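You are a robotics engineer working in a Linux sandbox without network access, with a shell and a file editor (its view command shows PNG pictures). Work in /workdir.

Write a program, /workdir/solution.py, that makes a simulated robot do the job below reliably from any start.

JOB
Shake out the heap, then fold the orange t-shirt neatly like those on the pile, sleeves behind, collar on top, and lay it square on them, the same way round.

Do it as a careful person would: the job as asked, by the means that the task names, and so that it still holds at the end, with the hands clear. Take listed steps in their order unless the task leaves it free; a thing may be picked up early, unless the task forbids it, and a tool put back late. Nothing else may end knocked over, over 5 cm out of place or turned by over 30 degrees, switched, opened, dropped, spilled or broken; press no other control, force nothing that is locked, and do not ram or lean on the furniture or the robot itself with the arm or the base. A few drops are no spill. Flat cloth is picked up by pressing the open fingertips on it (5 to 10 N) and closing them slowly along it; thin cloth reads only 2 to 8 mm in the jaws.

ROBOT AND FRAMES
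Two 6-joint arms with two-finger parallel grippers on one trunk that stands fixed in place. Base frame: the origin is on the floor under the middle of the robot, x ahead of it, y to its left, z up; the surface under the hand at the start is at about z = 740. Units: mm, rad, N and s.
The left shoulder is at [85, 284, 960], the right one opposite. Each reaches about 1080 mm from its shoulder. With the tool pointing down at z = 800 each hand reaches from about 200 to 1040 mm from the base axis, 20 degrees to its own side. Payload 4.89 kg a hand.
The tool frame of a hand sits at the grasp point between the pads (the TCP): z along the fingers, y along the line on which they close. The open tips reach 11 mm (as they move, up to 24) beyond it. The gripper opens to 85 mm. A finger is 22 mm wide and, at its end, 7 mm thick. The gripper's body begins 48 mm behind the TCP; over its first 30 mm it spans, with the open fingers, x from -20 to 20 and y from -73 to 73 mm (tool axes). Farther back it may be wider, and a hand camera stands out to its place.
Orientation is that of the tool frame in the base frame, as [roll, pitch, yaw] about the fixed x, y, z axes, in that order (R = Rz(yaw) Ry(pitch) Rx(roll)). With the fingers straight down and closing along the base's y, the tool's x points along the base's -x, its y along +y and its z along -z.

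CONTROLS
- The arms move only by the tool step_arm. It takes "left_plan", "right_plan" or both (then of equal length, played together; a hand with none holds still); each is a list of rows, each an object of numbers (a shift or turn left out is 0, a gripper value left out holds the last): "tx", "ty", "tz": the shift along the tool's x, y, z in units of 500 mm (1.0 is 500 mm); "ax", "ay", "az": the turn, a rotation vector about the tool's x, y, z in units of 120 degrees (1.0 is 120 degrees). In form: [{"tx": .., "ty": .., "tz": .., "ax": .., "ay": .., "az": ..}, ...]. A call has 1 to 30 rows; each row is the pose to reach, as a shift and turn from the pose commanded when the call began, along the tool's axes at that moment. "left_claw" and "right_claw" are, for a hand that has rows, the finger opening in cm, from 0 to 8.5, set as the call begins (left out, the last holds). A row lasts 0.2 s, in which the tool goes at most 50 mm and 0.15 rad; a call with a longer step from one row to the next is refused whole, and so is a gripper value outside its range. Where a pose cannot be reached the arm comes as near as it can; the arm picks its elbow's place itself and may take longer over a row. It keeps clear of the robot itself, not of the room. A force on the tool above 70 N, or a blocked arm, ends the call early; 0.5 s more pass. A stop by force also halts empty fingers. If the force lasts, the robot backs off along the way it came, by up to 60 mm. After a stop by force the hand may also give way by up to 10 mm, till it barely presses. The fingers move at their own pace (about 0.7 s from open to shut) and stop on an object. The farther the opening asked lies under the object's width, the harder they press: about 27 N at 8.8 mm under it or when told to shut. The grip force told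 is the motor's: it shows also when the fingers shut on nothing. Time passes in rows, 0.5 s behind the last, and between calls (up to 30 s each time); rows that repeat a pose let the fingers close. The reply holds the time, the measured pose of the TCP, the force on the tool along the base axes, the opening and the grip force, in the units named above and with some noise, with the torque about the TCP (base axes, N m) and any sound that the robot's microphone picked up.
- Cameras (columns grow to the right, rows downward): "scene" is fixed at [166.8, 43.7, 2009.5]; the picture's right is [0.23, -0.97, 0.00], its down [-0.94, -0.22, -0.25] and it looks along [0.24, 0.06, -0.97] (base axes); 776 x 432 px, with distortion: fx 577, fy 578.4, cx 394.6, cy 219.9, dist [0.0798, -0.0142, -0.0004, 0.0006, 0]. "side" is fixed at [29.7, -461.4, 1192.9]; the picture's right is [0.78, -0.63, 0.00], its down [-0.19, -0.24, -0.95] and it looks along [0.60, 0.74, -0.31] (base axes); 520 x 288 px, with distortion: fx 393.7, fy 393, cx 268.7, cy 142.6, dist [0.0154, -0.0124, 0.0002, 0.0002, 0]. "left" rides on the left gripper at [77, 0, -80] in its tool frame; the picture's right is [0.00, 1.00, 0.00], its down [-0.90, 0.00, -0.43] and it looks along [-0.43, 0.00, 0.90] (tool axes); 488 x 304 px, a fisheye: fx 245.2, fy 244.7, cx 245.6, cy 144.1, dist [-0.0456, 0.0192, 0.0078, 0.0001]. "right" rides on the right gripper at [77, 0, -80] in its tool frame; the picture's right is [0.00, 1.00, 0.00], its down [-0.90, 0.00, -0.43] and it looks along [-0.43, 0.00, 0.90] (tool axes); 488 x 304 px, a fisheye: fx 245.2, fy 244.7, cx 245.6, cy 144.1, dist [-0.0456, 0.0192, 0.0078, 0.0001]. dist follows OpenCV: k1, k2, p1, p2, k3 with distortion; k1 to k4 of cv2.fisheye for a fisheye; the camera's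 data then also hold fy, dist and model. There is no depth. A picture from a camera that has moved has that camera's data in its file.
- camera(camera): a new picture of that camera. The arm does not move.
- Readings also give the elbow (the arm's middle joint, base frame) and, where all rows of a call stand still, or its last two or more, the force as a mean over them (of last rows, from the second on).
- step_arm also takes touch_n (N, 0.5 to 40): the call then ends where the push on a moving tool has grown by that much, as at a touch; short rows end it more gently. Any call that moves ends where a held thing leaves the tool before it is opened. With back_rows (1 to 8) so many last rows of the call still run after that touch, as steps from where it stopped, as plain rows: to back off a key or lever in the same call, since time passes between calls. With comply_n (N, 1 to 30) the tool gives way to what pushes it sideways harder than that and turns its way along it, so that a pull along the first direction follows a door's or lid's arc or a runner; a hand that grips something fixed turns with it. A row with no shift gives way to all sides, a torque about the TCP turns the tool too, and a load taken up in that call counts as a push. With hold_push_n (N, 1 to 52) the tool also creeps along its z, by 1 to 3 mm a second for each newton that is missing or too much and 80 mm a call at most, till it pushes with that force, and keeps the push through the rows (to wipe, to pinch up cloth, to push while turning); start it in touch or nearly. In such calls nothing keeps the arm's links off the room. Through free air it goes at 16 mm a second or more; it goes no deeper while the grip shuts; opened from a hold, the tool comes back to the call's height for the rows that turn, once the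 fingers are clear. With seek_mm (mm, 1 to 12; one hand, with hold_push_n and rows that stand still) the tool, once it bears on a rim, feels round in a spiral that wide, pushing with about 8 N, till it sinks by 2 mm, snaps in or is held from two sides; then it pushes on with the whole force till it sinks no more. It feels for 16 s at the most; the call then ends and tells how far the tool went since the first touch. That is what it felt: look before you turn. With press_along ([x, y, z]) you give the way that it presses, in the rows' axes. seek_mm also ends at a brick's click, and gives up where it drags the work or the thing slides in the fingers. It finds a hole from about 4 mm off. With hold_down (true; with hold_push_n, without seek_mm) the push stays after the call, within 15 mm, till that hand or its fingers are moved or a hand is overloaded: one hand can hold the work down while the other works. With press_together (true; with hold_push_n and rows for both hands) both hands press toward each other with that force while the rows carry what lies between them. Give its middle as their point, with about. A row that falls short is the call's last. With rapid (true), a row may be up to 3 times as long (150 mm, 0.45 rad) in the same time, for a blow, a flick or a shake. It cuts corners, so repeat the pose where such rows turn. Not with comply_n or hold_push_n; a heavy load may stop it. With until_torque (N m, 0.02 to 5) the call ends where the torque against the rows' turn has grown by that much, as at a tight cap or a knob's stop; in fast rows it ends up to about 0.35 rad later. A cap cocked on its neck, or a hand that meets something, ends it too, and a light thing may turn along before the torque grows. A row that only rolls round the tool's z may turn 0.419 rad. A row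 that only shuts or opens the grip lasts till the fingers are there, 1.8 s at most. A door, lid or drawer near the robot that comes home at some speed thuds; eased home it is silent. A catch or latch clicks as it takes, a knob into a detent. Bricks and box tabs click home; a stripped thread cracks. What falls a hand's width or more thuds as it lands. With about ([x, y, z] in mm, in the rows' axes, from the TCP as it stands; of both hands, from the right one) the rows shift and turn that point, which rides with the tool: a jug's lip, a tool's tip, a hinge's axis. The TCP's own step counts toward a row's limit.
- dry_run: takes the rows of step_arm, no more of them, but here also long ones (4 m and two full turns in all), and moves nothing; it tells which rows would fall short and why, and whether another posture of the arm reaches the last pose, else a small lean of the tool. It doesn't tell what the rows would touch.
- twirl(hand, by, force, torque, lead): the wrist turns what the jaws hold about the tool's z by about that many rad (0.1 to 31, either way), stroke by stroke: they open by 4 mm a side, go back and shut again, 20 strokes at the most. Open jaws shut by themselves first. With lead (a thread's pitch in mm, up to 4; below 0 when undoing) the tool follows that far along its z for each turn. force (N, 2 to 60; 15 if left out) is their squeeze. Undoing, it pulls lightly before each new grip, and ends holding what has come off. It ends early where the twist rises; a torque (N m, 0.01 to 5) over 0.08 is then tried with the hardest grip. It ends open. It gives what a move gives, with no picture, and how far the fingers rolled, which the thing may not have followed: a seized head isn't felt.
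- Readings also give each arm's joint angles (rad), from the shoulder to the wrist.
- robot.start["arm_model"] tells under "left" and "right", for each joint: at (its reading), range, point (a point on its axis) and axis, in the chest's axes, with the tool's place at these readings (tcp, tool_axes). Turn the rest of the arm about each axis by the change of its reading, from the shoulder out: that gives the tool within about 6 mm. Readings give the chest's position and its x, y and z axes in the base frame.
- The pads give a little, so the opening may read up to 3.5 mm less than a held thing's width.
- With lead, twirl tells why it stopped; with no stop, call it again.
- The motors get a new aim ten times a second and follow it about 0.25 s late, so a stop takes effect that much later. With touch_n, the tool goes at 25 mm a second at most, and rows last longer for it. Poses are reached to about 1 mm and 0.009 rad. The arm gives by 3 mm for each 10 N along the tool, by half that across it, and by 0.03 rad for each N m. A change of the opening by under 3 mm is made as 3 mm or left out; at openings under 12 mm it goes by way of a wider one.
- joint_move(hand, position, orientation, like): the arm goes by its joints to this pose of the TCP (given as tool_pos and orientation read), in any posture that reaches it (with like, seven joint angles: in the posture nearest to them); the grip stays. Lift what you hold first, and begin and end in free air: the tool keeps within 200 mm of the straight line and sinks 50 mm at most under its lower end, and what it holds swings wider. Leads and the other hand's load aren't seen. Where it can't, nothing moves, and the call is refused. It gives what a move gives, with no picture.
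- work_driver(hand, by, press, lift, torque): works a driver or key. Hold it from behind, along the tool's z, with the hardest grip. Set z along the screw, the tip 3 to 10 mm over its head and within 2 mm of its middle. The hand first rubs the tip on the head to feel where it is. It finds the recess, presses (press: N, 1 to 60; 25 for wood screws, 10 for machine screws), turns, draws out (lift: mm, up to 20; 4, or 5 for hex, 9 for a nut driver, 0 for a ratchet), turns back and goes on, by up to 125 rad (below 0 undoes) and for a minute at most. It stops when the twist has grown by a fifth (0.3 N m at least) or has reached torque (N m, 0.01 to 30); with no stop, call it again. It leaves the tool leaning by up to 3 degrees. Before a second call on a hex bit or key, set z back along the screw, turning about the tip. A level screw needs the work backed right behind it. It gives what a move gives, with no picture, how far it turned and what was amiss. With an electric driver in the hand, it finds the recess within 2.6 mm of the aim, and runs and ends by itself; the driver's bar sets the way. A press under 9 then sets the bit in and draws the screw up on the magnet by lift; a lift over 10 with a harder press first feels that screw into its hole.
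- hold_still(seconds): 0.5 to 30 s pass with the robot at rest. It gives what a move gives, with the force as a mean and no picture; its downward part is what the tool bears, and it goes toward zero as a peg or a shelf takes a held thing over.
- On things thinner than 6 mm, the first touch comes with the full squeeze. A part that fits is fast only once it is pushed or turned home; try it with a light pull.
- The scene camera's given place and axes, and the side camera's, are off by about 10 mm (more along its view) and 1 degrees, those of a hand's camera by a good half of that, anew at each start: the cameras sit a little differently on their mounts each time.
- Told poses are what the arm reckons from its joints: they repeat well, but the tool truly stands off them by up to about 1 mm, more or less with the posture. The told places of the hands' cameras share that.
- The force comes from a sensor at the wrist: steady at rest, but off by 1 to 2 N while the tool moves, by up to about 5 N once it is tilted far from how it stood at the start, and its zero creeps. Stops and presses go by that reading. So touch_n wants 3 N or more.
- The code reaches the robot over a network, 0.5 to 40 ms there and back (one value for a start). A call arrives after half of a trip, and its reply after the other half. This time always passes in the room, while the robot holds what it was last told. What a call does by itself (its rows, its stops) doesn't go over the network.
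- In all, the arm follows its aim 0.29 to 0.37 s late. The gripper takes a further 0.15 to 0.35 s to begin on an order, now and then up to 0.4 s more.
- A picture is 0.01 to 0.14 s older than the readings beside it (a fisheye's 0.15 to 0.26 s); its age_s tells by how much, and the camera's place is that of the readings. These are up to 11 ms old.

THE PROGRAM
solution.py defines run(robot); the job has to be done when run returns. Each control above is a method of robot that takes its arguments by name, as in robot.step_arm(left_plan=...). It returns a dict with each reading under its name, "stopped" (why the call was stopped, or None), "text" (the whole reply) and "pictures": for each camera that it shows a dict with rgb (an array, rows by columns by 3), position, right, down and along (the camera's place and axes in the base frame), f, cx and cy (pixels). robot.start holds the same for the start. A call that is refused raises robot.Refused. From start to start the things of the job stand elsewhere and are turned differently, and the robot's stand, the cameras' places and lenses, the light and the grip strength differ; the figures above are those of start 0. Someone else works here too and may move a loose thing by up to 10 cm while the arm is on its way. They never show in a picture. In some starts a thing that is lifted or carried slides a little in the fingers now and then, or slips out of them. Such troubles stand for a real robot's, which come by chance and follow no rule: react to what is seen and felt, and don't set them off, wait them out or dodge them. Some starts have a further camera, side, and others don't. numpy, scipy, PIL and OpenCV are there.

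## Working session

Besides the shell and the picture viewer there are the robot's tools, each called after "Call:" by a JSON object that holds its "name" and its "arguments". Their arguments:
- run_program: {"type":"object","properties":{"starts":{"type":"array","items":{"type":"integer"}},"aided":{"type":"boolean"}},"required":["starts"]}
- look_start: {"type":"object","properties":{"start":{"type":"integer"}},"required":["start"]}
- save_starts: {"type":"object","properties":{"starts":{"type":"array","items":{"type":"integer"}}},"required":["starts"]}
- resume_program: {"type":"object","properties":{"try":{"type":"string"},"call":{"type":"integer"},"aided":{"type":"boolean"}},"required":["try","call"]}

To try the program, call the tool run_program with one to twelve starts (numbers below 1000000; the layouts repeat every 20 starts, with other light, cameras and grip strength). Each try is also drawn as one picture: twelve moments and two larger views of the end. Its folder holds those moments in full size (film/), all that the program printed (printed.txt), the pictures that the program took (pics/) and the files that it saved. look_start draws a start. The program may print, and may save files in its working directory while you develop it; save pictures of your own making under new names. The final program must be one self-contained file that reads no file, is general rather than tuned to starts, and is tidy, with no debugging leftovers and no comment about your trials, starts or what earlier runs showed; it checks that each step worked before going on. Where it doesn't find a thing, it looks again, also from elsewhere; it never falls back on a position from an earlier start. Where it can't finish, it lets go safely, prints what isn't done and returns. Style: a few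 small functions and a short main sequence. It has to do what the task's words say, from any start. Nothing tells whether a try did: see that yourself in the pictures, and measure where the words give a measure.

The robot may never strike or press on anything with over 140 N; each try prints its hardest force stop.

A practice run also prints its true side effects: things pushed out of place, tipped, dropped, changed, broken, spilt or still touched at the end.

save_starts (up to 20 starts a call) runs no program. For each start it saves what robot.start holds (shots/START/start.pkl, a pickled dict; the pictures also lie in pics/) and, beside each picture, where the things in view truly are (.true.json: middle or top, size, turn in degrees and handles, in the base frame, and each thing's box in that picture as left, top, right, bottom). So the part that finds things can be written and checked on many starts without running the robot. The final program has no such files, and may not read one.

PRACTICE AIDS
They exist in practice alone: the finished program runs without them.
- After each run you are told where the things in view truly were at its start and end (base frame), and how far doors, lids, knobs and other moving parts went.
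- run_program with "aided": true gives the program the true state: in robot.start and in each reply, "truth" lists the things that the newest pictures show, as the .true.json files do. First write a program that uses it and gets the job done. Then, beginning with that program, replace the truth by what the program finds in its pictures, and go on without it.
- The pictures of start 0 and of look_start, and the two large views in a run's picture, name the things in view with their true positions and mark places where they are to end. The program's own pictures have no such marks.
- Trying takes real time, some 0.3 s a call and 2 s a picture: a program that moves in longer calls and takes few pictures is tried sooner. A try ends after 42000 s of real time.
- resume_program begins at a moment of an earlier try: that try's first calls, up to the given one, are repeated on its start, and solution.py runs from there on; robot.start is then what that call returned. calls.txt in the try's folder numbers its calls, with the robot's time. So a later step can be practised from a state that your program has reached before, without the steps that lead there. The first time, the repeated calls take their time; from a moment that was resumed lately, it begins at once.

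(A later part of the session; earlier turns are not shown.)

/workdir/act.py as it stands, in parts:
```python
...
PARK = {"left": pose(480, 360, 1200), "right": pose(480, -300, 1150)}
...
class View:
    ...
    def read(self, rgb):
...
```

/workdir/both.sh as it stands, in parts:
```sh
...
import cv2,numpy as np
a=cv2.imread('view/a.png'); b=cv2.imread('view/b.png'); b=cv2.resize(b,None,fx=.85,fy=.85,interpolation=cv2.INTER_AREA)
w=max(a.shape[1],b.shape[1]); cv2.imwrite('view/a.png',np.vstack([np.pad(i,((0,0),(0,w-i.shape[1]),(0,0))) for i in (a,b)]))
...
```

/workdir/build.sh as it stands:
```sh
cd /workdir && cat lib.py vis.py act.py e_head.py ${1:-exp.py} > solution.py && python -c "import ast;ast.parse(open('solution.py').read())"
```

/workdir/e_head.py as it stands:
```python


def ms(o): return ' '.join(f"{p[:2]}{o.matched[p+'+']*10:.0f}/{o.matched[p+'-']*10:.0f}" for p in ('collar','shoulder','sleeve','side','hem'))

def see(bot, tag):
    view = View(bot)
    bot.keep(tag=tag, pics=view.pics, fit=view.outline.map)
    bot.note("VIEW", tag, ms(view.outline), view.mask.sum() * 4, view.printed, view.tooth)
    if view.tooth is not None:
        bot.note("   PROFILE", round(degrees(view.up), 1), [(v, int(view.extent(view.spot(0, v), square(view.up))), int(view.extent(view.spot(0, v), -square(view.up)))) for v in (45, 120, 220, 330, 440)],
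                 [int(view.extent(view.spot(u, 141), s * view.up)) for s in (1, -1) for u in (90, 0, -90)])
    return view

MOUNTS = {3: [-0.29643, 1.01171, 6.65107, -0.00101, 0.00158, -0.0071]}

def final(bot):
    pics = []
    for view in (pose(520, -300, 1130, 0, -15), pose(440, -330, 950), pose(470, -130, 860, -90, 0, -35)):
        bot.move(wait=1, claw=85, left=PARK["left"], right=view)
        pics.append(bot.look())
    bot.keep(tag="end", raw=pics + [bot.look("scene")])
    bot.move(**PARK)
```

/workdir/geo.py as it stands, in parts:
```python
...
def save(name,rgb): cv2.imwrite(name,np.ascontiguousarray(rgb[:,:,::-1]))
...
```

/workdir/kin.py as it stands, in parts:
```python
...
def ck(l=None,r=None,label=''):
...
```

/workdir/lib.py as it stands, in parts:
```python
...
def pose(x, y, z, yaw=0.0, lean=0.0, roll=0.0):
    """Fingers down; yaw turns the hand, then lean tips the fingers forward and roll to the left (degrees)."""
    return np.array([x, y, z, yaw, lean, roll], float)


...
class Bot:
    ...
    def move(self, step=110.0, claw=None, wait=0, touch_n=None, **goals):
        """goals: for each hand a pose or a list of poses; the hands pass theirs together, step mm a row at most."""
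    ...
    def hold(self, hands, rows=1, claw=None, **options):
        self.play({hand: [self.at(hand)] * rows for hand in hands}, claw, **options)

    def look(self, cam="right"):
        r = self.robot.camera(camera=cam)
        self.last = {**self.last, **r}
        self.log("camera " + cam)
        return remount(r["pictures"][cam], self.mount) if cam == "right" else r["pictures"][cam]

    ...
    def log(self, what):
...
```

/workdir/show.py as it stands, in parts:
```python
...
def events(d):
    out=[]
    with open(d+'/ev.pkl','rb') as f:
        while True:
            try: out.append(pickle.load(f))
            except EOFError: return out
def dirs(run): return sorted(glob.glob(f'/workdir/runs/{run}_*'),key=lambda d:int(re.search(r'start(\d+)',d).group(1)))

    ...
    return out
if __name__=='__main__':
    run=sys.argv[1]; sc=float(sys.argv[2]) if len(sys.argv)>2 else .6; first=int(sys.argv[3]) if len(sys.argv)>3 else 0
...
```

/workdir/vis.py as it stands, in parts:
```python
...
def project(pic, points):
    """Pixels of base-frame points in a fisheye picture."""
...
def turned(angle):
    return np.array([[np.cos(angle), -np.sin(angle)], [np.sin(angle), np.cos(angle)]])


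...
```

View /workdir/view/e.png

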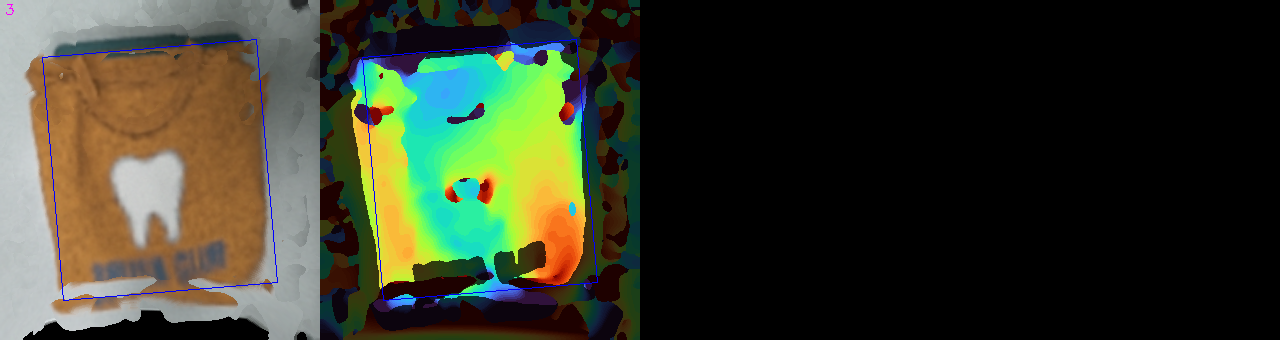

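```bash
cd /workdir; for r in 016 021; do grep -B1 -h "VIEW" runs/${r}_start3/log.txt | cut -c1-150; done
cat > e_pat.py <<'E'

def run(robot):
    bot = Bot(robot)
    bot.mount = np.array(MOUNTS[3])
    bot.move(**PARK)
    for x, y, yaw in ((370, -408, 0), (420, -410, 0), (365, -245, 0), (430, -240, 0), (500, -232, 0)):
        bot.move(claw=0, right=[pose(x, y, 930, yaw, 0, -15), pose(x, y, 880, yaw, 0, -15)])
        bot.move(step=25, right=pose(x, y, 850, yaw, 0, -15))
        bot.hold(["right"], 5, hold_push_n=12)
        bot.move(right=pose(x, y, 930, yaw, 0, -15))
        bot.look()
    final(bot)
E
sh build.sh e_pat.py
```

```text
       C[[303, 247, 742], [303, -86, 743], [606, -113, 748], [632, 258, 741]] N[768, 60, 742] open 0.86 top 775.0
VIEW hem co9/8 sh9/8 sl1/1 si10/9 he10/10 161316 8572.0 [643.79980178  68.22200198]
--
       C[[299, 158, 742], [302, -65, 751], [607, -109, 746], [671, 55, 741]] N[774, 78, 742] open 0.72 top 774.0
VIEW tuck1 co9/9 sh5/9 sl0/1 si0/10 he6/10 133884 8240.0 [650.49805447  86.11089494]
--
       C[[309, 148, 742], [316, 41, 742], [692, 91, 745], [673, 46, 741]] N[773, 64, 742] open 0.55 top 771.0
VIEW tuck2 co9/9 sh3/4 sl0/0 si6/0 he9/2 101616 8132.0 [653.67346939  72.76841171]
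--
       C[[457, 162, 741], [438, 25, 741], [502, 92, 762], [499, 101, 755]] N[577, 75, 742] open 0.32 top 787.0
VIEW half co9/10 sh8/5 sl0/0 si0/0 he0/0 58556 9228.0 [456.70229008  82.95504665]
       C[[303, 247, 742], [303, -86, 743], [606, -113, 748], [632, 258, 741]] N[768, 60, 742] open 0.86 top 775.0
VIEW hem co9/8 sh9/9 sl1/1 si10/9 he10/10 161232 8552.0 [643.62708538  68.62610402]
--
       C[[583, 253, 753], [601, -83, 743], [490, -103, 741], [490, 268, 741]] N[605, 93, 747] open 0.48 top 777.0
VIEW half co4/9 sh6/4 sl4/1 si1/1 he0/0 88996 9040.0 [480.52572498  93.95135641]
```

Call:
{"name": "resume_program", "arguments": {"try": "021_start3", "call": 184, "aided": true}}

```text
start 3: the program ran to its end; ended at 327 s after 34 calls; force stops 0; side effects: none; picture: runs/022_start3/film.png
truly, at the start (base frame, mm): orange t-shirt middle [491.0, 87.0, 772.0], its own corners (two of the hem, then the upper outer ends) [[428.0, 97.0, 741.0], [502.0, 84.0, 741.0], [573.0, -1.0, 741.0], [440.0, 20.0, 741.0]], the middle of its top edge [538.0, -22.0, 743.0], 18% lying open; folded orange t-shirt middle [456.0, -334.0, 800.0], turned -85.0 degrees; folded orange t-shirt middle [462.0, -336.0, 779.0], turned -84.0 degrees; folded orange t-shirt middle [468.0, -332.0, 758.0], turned -87.0 degrees; shirt board middle [461.0, -337.0, 744.0], turned -86.0 degrees
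truly, at the end (base frame, mm): orange t-shirt middle [446.0, -329.0, 821.0], its own corners (two of the hem, then the upper outer ends) [[524.0, -221.0, 811.0], [554.0, -347.0, 811.0], [463.0, -308.0, 811.0], [469.0, -343.0, 821.0]], the middle of its top edge [558.0, -313.0, 818.0], 30% lying open; folded orange t-shirt middle [456.0, -334.0, 800.0], turned -85.0 degrees; folded orange t-shirt middle [462.0, -336.0, 779.0], turned -84.0 degrees; folded orange t-shirt middle [468.0, -332.0, 758.0], turned -87.0 degrees; shirt board middle [461.0, -337.0, 744.0], turned -86.0 degrees
```

```bash
cd /workdir; python stereo.py 022; grep -v "^  *C" runs/022_start3/log.txt | grep hold_push | sed 's/| l.*| r/r/' | cut -c1-170; grep -o "top [0-9.]*" runs/022_start3/log.txt | tr '\n' ' '
```

```text
022_start3 height pct [821.  827.  834.5 837.5 842. ] top 849.0
[  42.8s t=297.2] step 5 None {'hold_push_n': 12}  r [370, -409, 846, 0, 0, -15] F[-0.1, 0.9, 6.9] w0.0
[  88.9s t=302.0] step 5 None {'hold_push_n': 12}  r [420, -412, 842, 0, 0, -15] F[-0.1, 1.9, 7.6] w0.0
[ 138.0s t=307.1] step 5 None {'hold_push_n': 12}  r [366, -247, 842, 0, 0, -15] F[-0.1, 1.7, 7.2] w0.0
[ 187.0s t=311.9] step 5 None {'hold_push_n': 12}  r [430, -242, 843, 0, 0, -15] F[-1.1, 1.5, 5.8] w0.0
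[ 228.7s t=316.7] step 5 None {'hold_push_n': 12}  r [500, -234, 842, 0, 1, -15] F[-0.9, 2.1, 6.9] w0.0
top 859.0 top 858.0 top 844.0 top 844.0 top 847.0 top 847.0 top 847.0 top 849.0 top 851.0 top 849.0 top 849.0 top 849.0 top 849.0 top 849.0 top 849.0 top 849.0 top 849.0 top 849.0 top 849.0 top 848.0 top 848.0 top 849.0 top 849.0 top 849.0 top 849.0 top 849.0 top 849.0 top 849.0 top 849.0 top 849.0 top 849.0 top 849.0 top 849.0 top 849.0 
```

View /workdir/view/e.png

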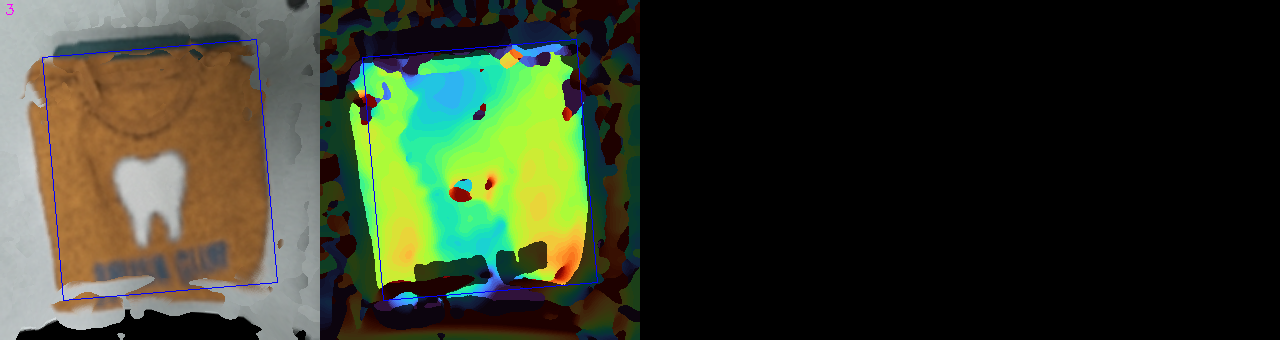

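```bash
cd /workdir
python show.py 006 0.56; grep -h VIEW runs/006*/log.txt | cut -c1-110
```

```text
VIEW 0 start co0/0 sh5/0 sl5/0 si0/0 he0/0 30588 0.0
VIEW 1 heap co0/0 sh3/0 sl7/0 si0/0 he0/0 50744 0.0
VIEW 2 line co1/0 sh6/2 sl7/0 si0/0 he0/0 47376 0.0
VIEW 3 pair co0/0 sh0/10 sl0/9 si0/0 he0/0 42876 0.0
VIEW 4 pair2 co0/0 sh0/4 sl0/8 si0/1 he0/2 66612 0.0
VIEW 5 line co6/4 sh6/8 sl0/6 si0/0 he0/0 67792 0.0
VIEW 6 pair co2/5 sh6/8 sl8/5 si1/0 he0/0 99520 0.0
VIEW 7 pair2 co10/9 sh6/6 sl0/6 si0/0 he0/0 103940 7808.0
VIEW 8 line co10/2 sh2/1 sl1/6 si0/0 he0/0 64520 0.0
VIEW 0 start co0/0 sh0/7 sl0/5 si0/0 he0/0 32364 0.0
VIEW 1 heap co0/2 sh0/6 sl0/8 si0/0 he0/0 39172 0.0
VIEW 2 line co0/1 sh0/8 sl0/7 si0/0 he0/0 56144 0.0
VIEW 3 pair co0/2 sh1/8 sl1/7 si0/0 he0/0 71992 0.0
VIEW 4 pair2 co2/0 sh9/0 sl8/0 si0/0 he0/0 58704 0.0
VIEW 5 line co5/10 sh8/1 sl8/0 si0/0 he0/0 58692 0.0
VIEW 6 pair co1/0 sh9/0 sl6/0 si0/0 he0/0 81300 0.0
VIEW 7 pair2 co0/1 sh0/9 sl2/8 si0/0 he0/0 111032 6080.0
VIEW 8 line co0/0 sh2/8 sl0/6 si0/0 he0/0 55476 0.0
VIEW 0 start co0/0 sh0/7 sl0/5 si0/0 he0/0 31680 0.0
VIEW 1 heap co7/3 sh8/0 sl6/0 si0/0 he0/0 47048 0.0
VIEW 2 line co7/9 sh8/1 sl8/0 si0/0 he0/0 64932 0.0
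VIEW 3 pair co8/8 sh9/10 sl3/8 si0/8 he0/0 104008 0.0
VIEW 4 turned co0/1 sh2/8 sl4/7 si0/1 he0/0 115400 7760.0
VIEW 5 line co6/9 sh8/0 sl6/0 si0/0 he0/0 70536 0.0
VIEW 6 pair co9/6 sh9/8 sl9/4 si9/0 he1/0 105636 7248.0
VIEW 7 laid co7/9 sh9/9 sl1/3 si9/9 he8/9 152472 0.0
VIEW 0 start co0/0 sh5/0 sl6/0 si0/0 he0/0 30708 0.0
VIEW 1 heap co3/8 sh6/3 sl5/0 si0/0 he0/0 45952 0.0
VIEW 2 line co2/1 sh5/7 sl0/6 si0/0 he0/0 44188 0.0
VIEW 3 pair co7/8 sh7/9 sl6/8 si0/1 he0/0 118956 0.0
VIEW 4 pair2 co3/7 sh5/9 sl4/9 si0/0 he0/0 108352 7136.0
VIEW 5 line co9/6 sh3/8 sl0/5 si0/1 he0/0 67116 1512.0
VIEW 6 pair co8/8 sh9/9 sl8/3 si7/0 he1/0 109876 8700.0
VIEW 7 laid co0/0 sh1/0 sl1/4 si8/9 he7/10 141524 0.0
VIEW 0 start co0/0 sh5/0 sl5/0 si0/0 he0/0 30148 0.0
VIEW 1 heap co5/8 sh2/5 sl0/4 si0/0 he0/0 42476 0.0
VIEW 2 line co4/1 sh9/8 sl4/0 si0/0 he0/0 47004 0.0
VIEW 3 pair co0/2 sh0/9 sl0/8 si0/0 he0/0 62152 0.0
VIEW 4 pair2 co0/4 sh0/9 sl0/6 si0/8 he0/3 75372 0.0
VIEW 5 line co1/0 sh9/7 sl6/0 si0/0 he0/0 60060 0.0
VIEW 6 pair co4/7 sh5/9 sl5/8 si0/3 he0/0 100364 0.0
VIEW 7 pair2 co8/9 sh8/9 sl1/4 si0/1 he2/1 111596 9108.0
VIEW 8 line co10/10 sh7/4 sl0/4 si0/0 he0/0 55412 0.0
VIEW 0 start co0/0 sh3/0 sl6/0 si0/0 he0/0 29548 0.0
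VIEW 1 heap co4/5 sh5/5 sl0/7 si0/0 he0/0 43072 496.0
VIEW 2 line co1/5 sh3/9 sl0/7 si0/0 he0/0 57892 256.0
VIEW 3 pair co6/1 sh9/0 sl6/0 si0/1 he0/0 71136 0.0
VIEW 4 pair2 co9/8 sh7/8 sl0/1 si0/5 he0/0 84568 0.0
VIEW 5 line co8/7 sh7/8 sl3/3 si0/0 he0/0 52040 0.0
VIEW 6 pair co2/0 sh9/1 sl7/0 si2/0 he0/0 69200 0.0
VIEW 7 pair2 co9/9 sh9/4 sl6/2 si0/0 he0/0 110848 4308.0
VIEW 8 line co6/6 sh9/9 sl5/1 si0/0 he0/0 67552 0.0
```

View /workdir/view/a.png

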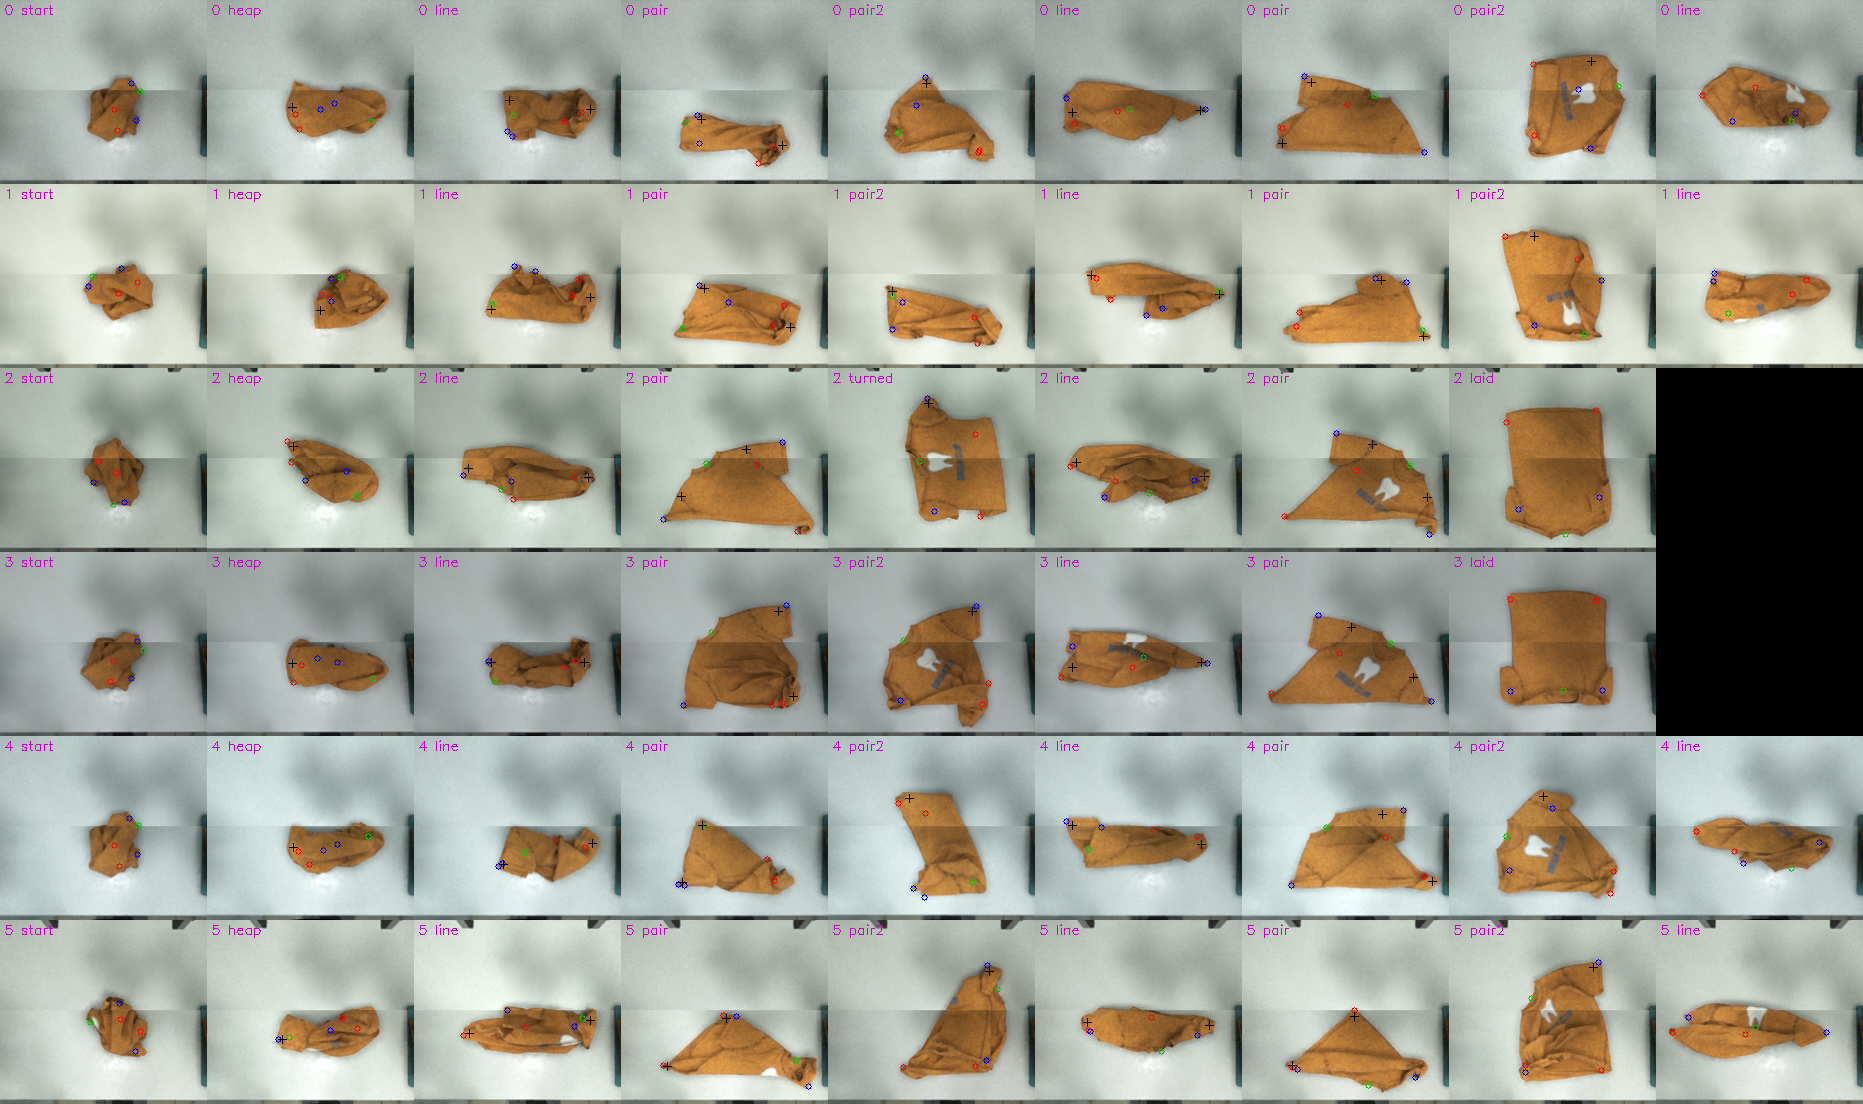

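```bash
cd /workdir; python - <<'E'
import sys; sys.argv=['x']
exec(open('/workdir/show.py').read().split("if __name__")[0])
import os
for run in ('004','005','006'):
    for d in dirs(run):
        if not os.path.exists(d+'/ev.pkl'): continue
        ev=events(d); P=[]
        for e in ev:
            p=[t for t in e.get('things') or [] if t['name'].startswith('folded')]
            if p: P.append(p[0]['centre'][:2])
        print(d[-12:],np.unique(np.array(P),axis=0).astype(int).tolist() if P else None, end='; ')
ev=[e for e in events('/workdir/runs/021_start3') if 'pics' in e]
ims=[]
for e,t,a in ((ev[0],(643.6,68.6),-1.0),(ev[1],(480.5,94),0.8)):
    up=turned(np.radians(a))[:,0]; sq=np.array([-up[1],up[0]])
    v,u=np.meshgrid(np.arange(-30,520,.66),np.arange(250,-250,-.66),indexing='ij')
    P=np.array(t)+(137-v)[...,None]*up+u[...,None]*sq
    im=[cv2.remap(np.ascontiguousarray(p['rgb']),project(p,np.dstack([P,np.full(u.shape,745.)])).astype(np.float32),None,cv2.INTER_CUBIC) for p in e['pics']]
    im=np.where(P[...,:1]<570,*im).copy()
    for k in range(0,520,50): cv2.line(im,(0,int((k+30)/.66)),(25,int((k+30)/.66)),(0,0,255)); cv2.putText(im,str(k),(28,int((k+30)/.66)+4),0,.4,(0,0,255))
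    for k in range(-200,250,50): cv2.line(im,(int((250-k)/.66),0),(int((250-k)/.66),20),(0,0,255))
    ims.append(im)
save('view/b.png',np.hstack(ims))
E
cat > /tmp/k.py <<'E'
import sys; sys.path.insert(0,'/workdir')
from kin import *
for y in (300,250):
  for sp in (240,290):
    for ln in (0,10):
        ck((540+sp/2,y,770,-90,-ln),(540-sp/2,y,770,-90,ln),'Lfar')
for y in (-170,):
  for sp in (240,290):
    for ln in (0,10):
        ck((540-sp/2,y,770,90,ln),(540+sp/2,y,770,90,-ln),'Rfar')
for y in (-200,0,300): ck((660,y,1250,-90,0),(420,y,1250,-90,10),'Lfar high')
for y in (-200,0,330): ck((420,y,1250,90,10),(660,y,1250,90,0),'Rfar high')
E
python /tmp/k.py
```

```text
s/004_start0 [[469, -333]]; s/004_start1 [[439, -333]]; s/004_start2 [[437, -335]]; s/004_start3 [[456, -334]]; s/004_start4 [[458, -334]]; s/004_start5 [[438, -334]]; s/004_start6 [[440, -334]]; s/004_start7 [[472, -333]]; s/004_start8 [[421, -333]]; s/004_start9 [[530, -332]]; /004_start10 [[520, -331]]; /004_start11 [[451, -332]]; s/005_start8 None; s/005_start9 None; /005_start13 None; /005_start18 None; s/006_start0 None; s/006_start1 None; s/006_start2 None; s/006_start3 None; s/006_start4 None; s/006_start5 None; Lfar l[660, 300, 770, -90, 0, 0] el1.83 r[420, 300, 770, -90, 0, 0] el1.11 mutual(36, 'w2', 'w2')
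Lfar l[660, 300, 770, -90, -10, 0] el1.68 r[420, 300, 770, -90, 10, 0] el1.19 mutual(98, 'upper', 'w2')
Lfar l[685, 300, 770, -90, 0, 0] el1.75 r[395, 300, 770, -90, 0, 0] el1.16 mutual(86, 'w2', 'w2')
Lfar l[685, 300, 770, -90, -10, 0] el1.60 r[395, 300, 770, -90, 10, 0] el1.23 mutual(75, 'upper', 'w2')
Lfar l[660, 250, 770, -90, 0, 0] el1.79 r[420, 250, 770, -90, 0, 0] el1.30 mutual(37, 'w2', 'w3')
Lfar l[660, 250, 770, -90, -10, 0] el1.65 r[420, 250, 770, -90, 10, 0] el1.38 mutual(115, 'upper', 'w3')
Lfar l[685, 250, 770, -90, 0, 0] el1.71 r[395, 250, 770, -90, 0, 0] el1.35 mutual(86, 'w2', 'w2')
Lfar l[685, 250, 770, -90, -10, 0] el1.56 r[395, 250, 770, -90, 10, 0] el1.42 mutual(85, 'upper', 'w3')
Rfar l[420, -170, 770, 90, 0, 0] el1.56 r[660, -170, 770, 90, 0, 0] el1.70 mutual(40, 'w2', 'w2')
Rfar l[420, -170, 770, 90, 10, 0] el1.64 r[660, -170, 770, 90, -10, 0] el1.56 mutual(118, 'grip', 'grip')
Rfar l[395, -170, 770, 90, 0, 0] el1.61 r[685, -170, 770, 90, 0, 0] el1.63 mutual(89, 'w2', 'w2')
Rfar l[395, -170, 770, 90, 10, 0] el1.68 r[685, -170, 770, 90, -10, 0] el1.48 mutual(102, 'w3', 'upper')
Lfar high l[660, -200, 1250, -90, 0, 0] el-0.00 ERR78 LIM[3] r[420, -200, 1250, -90, 10, 0] el1.58 mutual(84, 'grip', 'grip')
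Lfar high l[660, 0, 1250, -90, 0, 0] el0.01 LIM[3] shelf(38, 'w2') r[420, 0, 1250, -90, 10, 0] el1.27 mutual(71, 'elbow', 'grip')
Lfar high l[660, 300, 1250, -90, 0, 0] el0.94 shelf(38, 'w3') r[420, 300, 1250, -90, 10, 0] el0.00 ERR26 LIM[3] mutual(48, 'elbow', 'w2')
Rfar high l[420, -200, 1250, 90, 10, 0] el0.60 r[660, -200, 1250, 90, 0, 0] el0.83 shelf(38, 'w3') mutual(58, 'cam', 'fore')
Rfar high l[420, 0, 1250, 90, 10, 0] el1.27 r[660, 0, 1250, 90, 0, 0] el0.00 LIM[3] shelf(38, 'w2') mutual(71, 'grip', 'elbow')
Rfar high l[420, 330, 1250, 90, 10, 0] el1.67 r[660, 330, 1250, 90, 0, 0] el0.00 ERR140 LIM[3] mutual(86, 'cam', 'w1')
```

View /workdir/view/b.png

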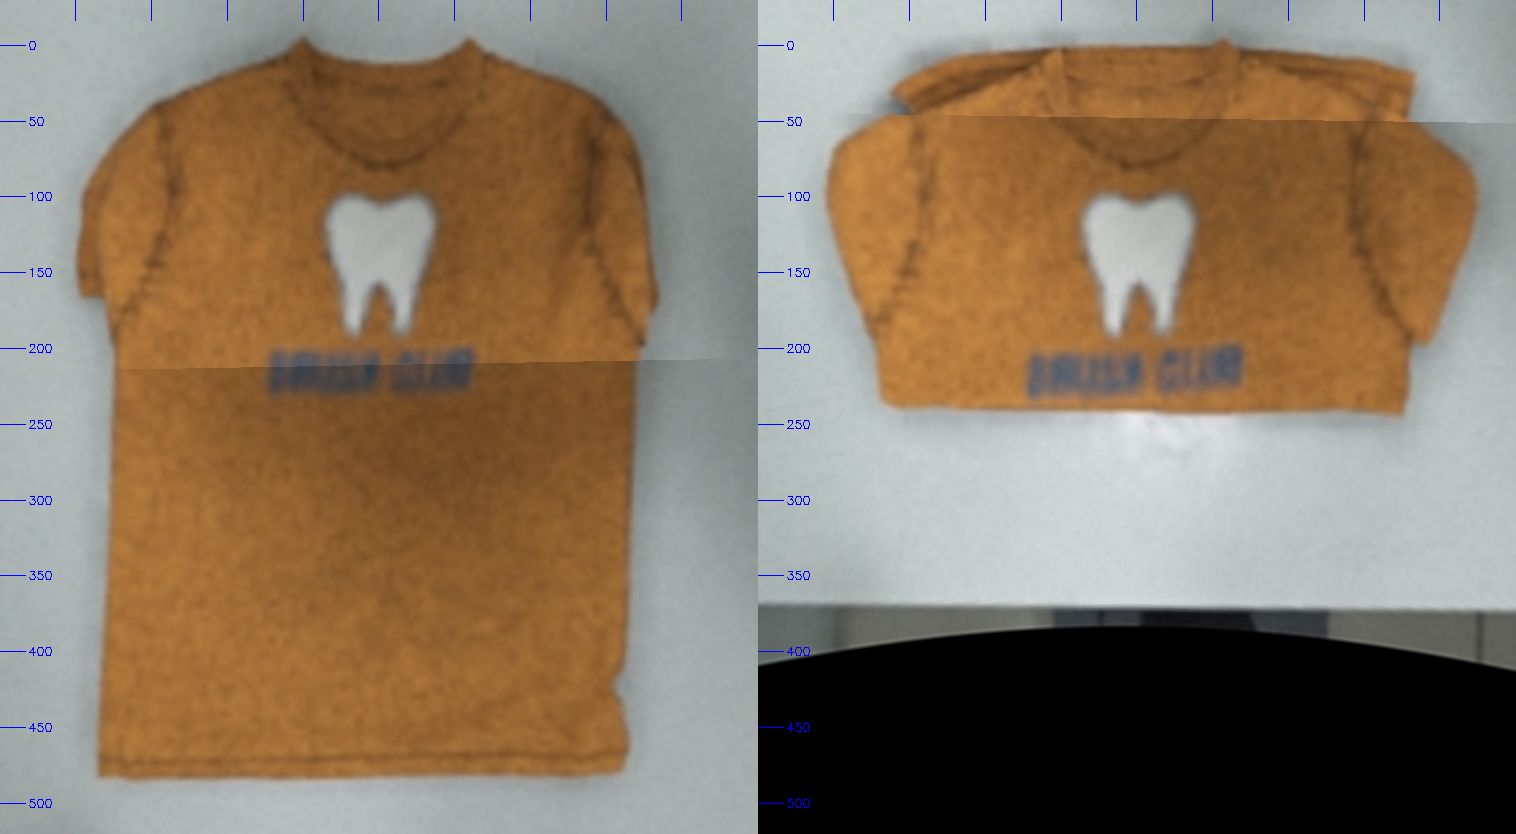

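```bash
cd /workdir; python - <<'E'
import re,glob,numpy as np
F=[]
for f in glob.glob('runs/00[46]*/log.txt')+glob.glob('runs/01*/log.txt'):
    for l in open(f):
        for m in re.finditer(r'([lr]) \[([^\]]*)\] F\[([^\]]*)\] w([\d.]+)',l):
            p=[float(x) for x in m.group(2).split(',')]; fo=[float(x) for x in m.group(3).split(',')]
            if p[2]<830 and float(m.group(4))>20: F.append((fo[2],p[2],f[5:16]))
F.sort(reverse=True); print(len(F),F[:14])
E
grep -n "def lay_by_shoulders" -A28 act_old.py | cut -c1-190; grep -h "step" runs/006_start3/log.txt | sed 's/F\[[^]]*\]//g; s/, / /g; s/^\[[^t]*/[/' | sed -n 22,52p | cut -c1-150; cat t_view.py
```

```text
[t=41.5] step 6 85 {'rapid': True}  | l [480 360 1200 0 0 0]  w85.2 | r [471 90 1130 0 -12 0]  w85.2
[t=42.8] step 3 85 {'rapid': True}  | l [480 361 1200 0 0 0]  w85.2 | r [640 91 1099 0 0 0]  w85.2
[t=44.6] step 4 None {'rapid': True}  | l [481 361 1200 0 0 0]  w85.2 | r [480 -300 1150 0 0 0]  w85.2
[t=46.5] step 6 45 {'rapid': True}  | l [493 184 821 -91 0 0]  w45.2 | r [480 -300 1150 0 0 0]  w85.2
[t=48.0] step 3 None {'rapid': True}  | l [494 185 767 -91 0 0]  w45.2 | r [480 -300 1150 0 0 0]  w85.2
[t=49.1] step 2 None {'hold_push_n': 6}  | l [495 185 766 -91 0 0]  w45.2 | r [480 -300 1150 0 0 0]  w85.2
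[t=54.8] step 1 0 {'hold_push_n': 6}  | l [495 185 768 -91 0 0]  w6.0 | r [480 -300 1150 0 0 0]  w85.2
[t=56.7] step 6 None {'rapid': True}  | l [501 364 1327 -90 0 0]  w4.0 | r [480 -300 1150 0 0 0]  w85.2
[t=59.3] step 9 None {'rapid': True}  | l [502 364 1328 -90 0 0]  w4.0 | r [480 -300 1150 0 0 0]  w85.2
[t=62.2] step 11 None {'rapid': True}  | l [501 -101 781 -90 0 0]  w4.0 | r [480 -300 1150 0 0 0]  w85.2
[t=64.6] step 1 40 {}  | l [500 -101 782 -90 0 0]  w40.0 | r [480 -300 1150 0 0 0]  w85.2
[t=65.7] step 2 None {'rapid': True}  | l [500 -101 908 -90 0 0]  w40.0 | r [480 -300 1150 0 0 0]  w85.2
[t=67.5] step 6 85 {'rapid': True}  | l [478 360 1200 0 0 0]  w85.2 | r [472 90 1129 0 -12 0]  w85.2
[t=68.8] step 3 85 {'rapid': True}  | l [481 360 1200 0 0 0]  w85.2 | r [640 90 1100 0 0 0]  w85.2
[t=70.1] step 2 None {'rapid': True}  | l [480 360 1200 0 0 0]  w85.2 | r [568 -15 1001 39 0 0]  w85.2
[t=72.0] step 6 45 {'rapid': True}  | l [499 213 820 -90 0 0]  w45.2 | r [495 -120 821 78 0 0]  w45.2
[t=73.2] step 3 None {'rapid': True}  | l [497 213 766 -90 0 0]  w45.2 | r [496 -118 769 78 0 0]  w46.0
[t=74.3] step 2 None {'hold_push_n': 6}  | l [497 213 764 -90 0 0]  w45.6 | r [496 -118 770 78 0 0]  w45.6
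[t=77.4] step 1 0 {'hold_push_n': 6}  | l [498 212 765 -90 0 0]  w3.2 | r [496 -118 772 78 0 0]  w8.8
[t=79.3] step 6 None {'rapid': True}  | l [598 240 1247 -90 25 0]  w3.2 | r [601 -82 1247 90 25 0]  w8.4
[t=82.0] step 7 None {'touch_n': 3.5} stopped in row 3 (left hand): the force on the tool changed by as much as was asked; the c | l [598 281 1249 -90
[t=82.8] step 1 None {'rapid': True}  | l [600 274 1250 -90 25 0]  w3.2 | r [600 -115 1249 90 25 0]  w8.4
[t=85.5] step 9 None {'rapid': True}  | l [600 274 1250 -90 25 0]  w3.2 | r [600 -114 1250 90 25 0]  w8.4
[t=88.4] step 11 None {'rapid': True}  | l [368 276 775 -90 0 0]  w3.2 | r [369 -115 776 90 0 0]  w8.0
[t=90.1] step 1 40 {}  | l [368 276 775 -90 0 0]  w40.4 | r [369 -115 776 90 1 0]  w40.0
[t=91.3] step 2 None {'rapid': True}  | l [369 276 905 -90 0 0]  w40.4 | r [371 -115 905 90 0 0]  w40.0
[t=93.2] step 6 85 {'rapid': True}  | l [481 360 1199 0 0 0]  w85.2 | r [470 91 1129 0 -12 0]  w84.8
[t=94.5] step 3 85 {'rapid': True}  | l [481 360 1200 0 0 0]  w85.2 | r [641 89 1100 0 0 0]  w84.8
[t=95.9] step 2 None {'rapid': True}  | l [481 359 1200 0 0 0]  w85.2 | r [507 -17 1000 31 0 0]  w84.8
[t=97.9] step 7 45 {'rapid': True}  | l [680 -70 821 -2 0 0]  w45.2 | r [374 -125 821 62 0 0]  w44.8
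[t=99.2] step 3 None {'rapid': True}  | l [677 -70 767 -2 0 0]  w45.2 | r [375 -124 769 62 0 0]  w45.6
"""offline: re-read stored views with the current solution.py"""
import sys
from show import *
S={}; exec(open('/workdir/solution.py').read(),S)
def reread(e):
    v=S['View'].__new__(S['View']); v.read(merged(e)); return v
def draw(e,v,label,scale):
    im=top(e,label=label,scale=scale); o=v.outline
    for p in o.points@o.map[:2]+o.map[2]:
        r,c=(cell(p)+.5)*scale-.5-np.array([25,50])*scale
        cv2.circle(im,(int(round(c)),int(round(r))),1,(0,120,0),-1)
    return im
if __name__=='__main__':
    ims=[]
    for run in sys.argv[2:]:
        for d in dirs(run):
            for e in shots(d):
                v=reread(e); print(d[-11:],e['tag'],S['ms'](v.outline),v.printed,None if v.tooth is None else np.round((v.tooth-v.outline.map[2])@np.linalg.inv(v.outline.map[:2])))
                ims.append(draw(e,v,d.split('start')[1]+' '+e['tag'],float(sys.argv[1])))
    save('/workdir/view/a.png',tile(ims,min(len(ims),int(4.6/float(sys.argv[1])))))Traceback (most recent call last):
  File "<stdin>", line 6, in <module>
ValueError: could not convert string to float: ' 570.  130. 1230.'
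```

```bash
cd /workdir; python - <<'E'
import re,glob,numpy as np
F=[]
for f in glob.glob('runs/006*/log.txt')+glob.glob('runs/01*/log.txt'):
    for l in open(f):
        for m in re.finditer(r'([lr]) \[([^\]]*)\] F\[([^\]]*)\] w([\d.]+)',l):
            p=[float(x) for x in m.group(2).split(',')]; fo=[float(x) for x in m.group(3).split(',')]
            if p[2]<830 and float(m.group(4))>20: F.append((fo[2],p[2],f[5:16]))
F.sort(reverse=True); print(len(F),F[:14])
E
grep -n "turn" act_old.py | cut -c1-200; grep -h "step" runs/006_start2/log.txt | sed 's/F\[[^]]*\]//g; s/, / /g; s/^\[[^t]*/[/' | sed -n 48,62p | cut -c1-150; cat geo.py | head -40
```

```text
485 [(15.9, 763.0, '017_start3/'), (12.3, 764.0, '017_start3/'), (10.5, 764.0, '017_start3/'), (9.8, 770.0, '006_start4/'), (9.8, 764.0, '017_start3/'), (9.7, 769.0, '006_start3/'), (9.5, 769.0, '006_start3/'), (9.4, 769.0, '006_start1/'), (9.4, 766.0, '015_start3/'), (9.0, 771.0, '016_start3/'), (9.0, 766.0, '016_start3/'), (8.8, 770.0, '006_start1/'), (8.4, 769.0, '006_start0/'), (8.4, 766.0, '012_start3/')]
25:    return spot
55:        return (self.mask & ~self.cloth).sum() * CELL ** 2
66:        return end - inset * way, way
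76:        return points[reach > reach.max() - 1.5].mean(0)
79:        return self.corner(0, direction, np.inf)
85:        return min(m["shoulder+"], m["shoulder-"]) > 0.45 and (one_flank or both_sleeves) and self.mask.sum() * CELL ** 2 > 65000
91:        return start + (np.argmin(on) - inset) * way
138:def abreast(x, y, z, span, turn=0.0, lean=0.0):
139:    """Poses of both hands, span mm apart round (x, y), on a line turned from the robot's y."""
140:    half = turned(np.radians(turn)) @ (0, span / 2)
141:    return {hand: pose(x + s * half[0], y + s * half[1], z, turn + TWIST[hand], lean) for hand, s in SIDE.items()}
145:    return {hand: [stage[hand] for stage in stages] for hand in stages[0]}
149:    return {hand: np.concatenate([bot.at(hand)[:2], [z], bot.at(hand)[3:]]) for hand in hands}
154:    return nearest_turn(np.degrees(heading(way)), np.clip(about, *sorted((-85 * SIDE[hand], 20 * SIDE[hand]))), 180)
186:    turn = np.degrees(heading(left - right)) - 90
187:    pinch(bot, left=(*left, across("left", left_way, turn - 90)), right=(*right, across("right", right_way, turn + 90)))
202:    turn = np.degrees(heading(left - right)) - 90
203:    beyond = (o.place(0, 230) - left) @ turned(np.radians(turn))[:, 0] > 0
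205:    bot.note("lay_by", turn, towards_robot, view.printed(), np.linalg.norm(left - right))
206:    TWIST.update(left=-90 if turn > -70 else 90, right=90 if turn < 70 else -90)
207:    pinch(bot, opening, left=(*left, turn + TWIST["left"]), right=(*right, turn + TWIST["right"]))
210:    carry(bot, **through(raised(bot, HANDS, 900), abreast(540, MIDDLE, 1150, span, turn / 2, 10), abreast(560, MIDDLE, 1350, span, lean=25)))
229:    return view.corner(o.place(side * 273, 116), o.way(side, -0.3), inset=inset)[0]
234:    return view.corner(o.place(side * 176, 472), o.way(side, 1), inset=inset)[0]
[t=92.6] step 6 85 {'rapid': True}  | l [480 360 1200 0 0 0]  w84.8 | r [471 90 1129 0 -12 0]  w85.3
[t=93.9] step 3 85 {'rapid': True}  | l [480 360 1200 0 0 0]  w84.8 | r [641 90 1100 0 0 0]  w85.3
[t=95.3] step 3 None {'rapid': True}  | l [480 360 1200 0 0 0]  w84.8 | r [620 67 1000 64 0 0]  w85.3
[t=96.8] step 4 45 {'rapid': True}  | l [433 276 820 -51 0 0]  w44.8 | r [598 44 820 128 0 0]  w45.2
[t=98.1] step 3 None {'rapid': True}  | l [432 276 766 -51 0 0]  w44.8 | r [599 43 766 129 0 0]  w45.2
[t=99.2] step 2 None {'hold_push_n': 6}  | l [433 275 764 -51 0 0]  w44.8 | r [599 44 763 129 0 0]  w45.2
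[t=101.6] step 1 0 {'hold_push_n': 6}  | l [433 276 766 -51 0 0]  w3.6 | r [599 44 765 129 0 0]  w3.2
[t=104.1] step 9 None {'rapid': True}  | l [681 -120 1108 -175 10 0]  w3.6 | r [407 -143 1107 5 10 0]  w3.2
[t=106.4] step 8 None {'rapid': True}  | l [683 183 771 -175 0 0]  w3.6 | r [408 158 772 5 0 0]  w3.2
[t=107.8] step 1 40 {}  | l [683 183 771 -175 0 0]  w40.5 | r [408 158 772 5 0 0]  w40.0
[t=108.9] step 2 None {'rapid': True}  | l [683 182 901 -175 0 0]  w40.5 | r [408 158 902 5 0 0]  w40.0
[t=111.4] step 9 85 {'rapid': True}  | l [482 360 1201 0 0 0]  w84.8 | r [470 90 1130 0 -12 0]  w85.3
[t=112.7] step 3 85 {'rapid': True}  | l [481 360 1200 0 0 0]  w84.8 | r [641 89 1100 0 0 0]  w85.3
[t=115.2] step 4 None {'rapid': True}  | l [480 360 1200 0 0 0]  w84.8 | r [481 -300 1151 0 0 0]  w85.3
[t=117.8] step 9 45 {'rapid': True}  | l [764 131 819 -173 0 0]  w44.8 | r [481 -300 1151 0 0 0]  w85.3
import numpy as np, cv2, json, pickle
def project(pic, P):
    P=np.asarray(P,float)
    d=P-np.asarray(pic['position'])
    x,y,z=d@np.asarray(pic['right']),d@np.asarray(pic['down']),d@np.asarray(pic['along'])
    k=pic['dist']
    if pic['model']=='fisheye':
        r=np.hypot(x,y)+1e-9; t=np.arctan2(r,z); t2=t*t
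        td=t*(1+t2*(k[0]+t2*(k[1]+t2*(k[2]+t2*k[3]))))
        u,v=x/r*td,y/r*td; ok=t<1.35
    else:
        zz=np.maximum(z,1e-6); a,b=x/zz,y/zz; r2=a*a+b*b
        g=1+r2*(k[0]+r2*(k[1]+r2*k[4]))
        u=a*g+2*k[2]*a*b+k[3]*(r2+2*a*a); v=b*g+k[2]*(r2+2*b*b)+2*k[3]*a*b; ok=(z>0)&(r2<1.5)
    u=np.where(ok,u*pic['f']+pic['cx'],-1e4); v=np.where(ok,v*pic['fy']+pic['cy'],-1e4)
    return np.stack([u,v],-1)
def ortho(pic,z=740,x0=1000,x1=150,y0=700,y1=-700,s=2):
    X,Y=np.meshgrid(np.arange(x0,x1,-s),np.arange(y0,y1,-s),indexing='ij')
    uv=project(pic,np.stack([X,Y,np.full(X.shape,z)],-1)).astype(np.float32)
    return cv2.remap(np.ascontiguousarray(pic['rgb']),uv[...,0],uv[...,1],cv2.INTER_LINEAR)
def grid(im,x0=1000,y0=700,s=2):
    im=im.copy()
    for x in range(-1000,1100,100):
        r=int((x0-x)/s)
        if 0<=r<im.shape[0]: cv2.line(im,(0,r),(8,r),(255,0,0),1); cv2.putText(im,str(x),(10,r+4),0,.35,(255,0,0),1)
        for y in range(-1000,1100,100):
            c=int((y0-y)/s)
            if 0<=r<im.shape[0] and 0<=c<im.shape[1]: cv2.circle(im,(c,r),1,(255,0,0),-1)
    for y in range(-1000,1100,100):
        c=int((y0-y)/s)
        if 0<=c<im.shape[1]: cv2.putText(im,str(y),(c-12,12),0,.35,(255,0,0),1)
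    return im
def load(png):
    p=json.load(open(png[:-4]+'.json')); p['rgb']=cv2.imread(png)[:,:,::-1].copy(); return p
def save(name,rgb): cv2.imwrite(name,np.ascontiguousarray(rgb[:,:,::-1]))
def tile(ims,n):
    h=max(i.shape[0] for i in ims); w=max(i.shape[1] for i in ims)
    ims=[np.pad(i,((0,h-i.shape[0]),(0,w-i.shape[1]),(0,0))) for i in ims]
    while len(ims)%n: ims.append(np.zeros_like(ims[0]))
    return np.vstack([np.hstack(ims[j:j+n]) for j in range(0,len(ims),n)])
```

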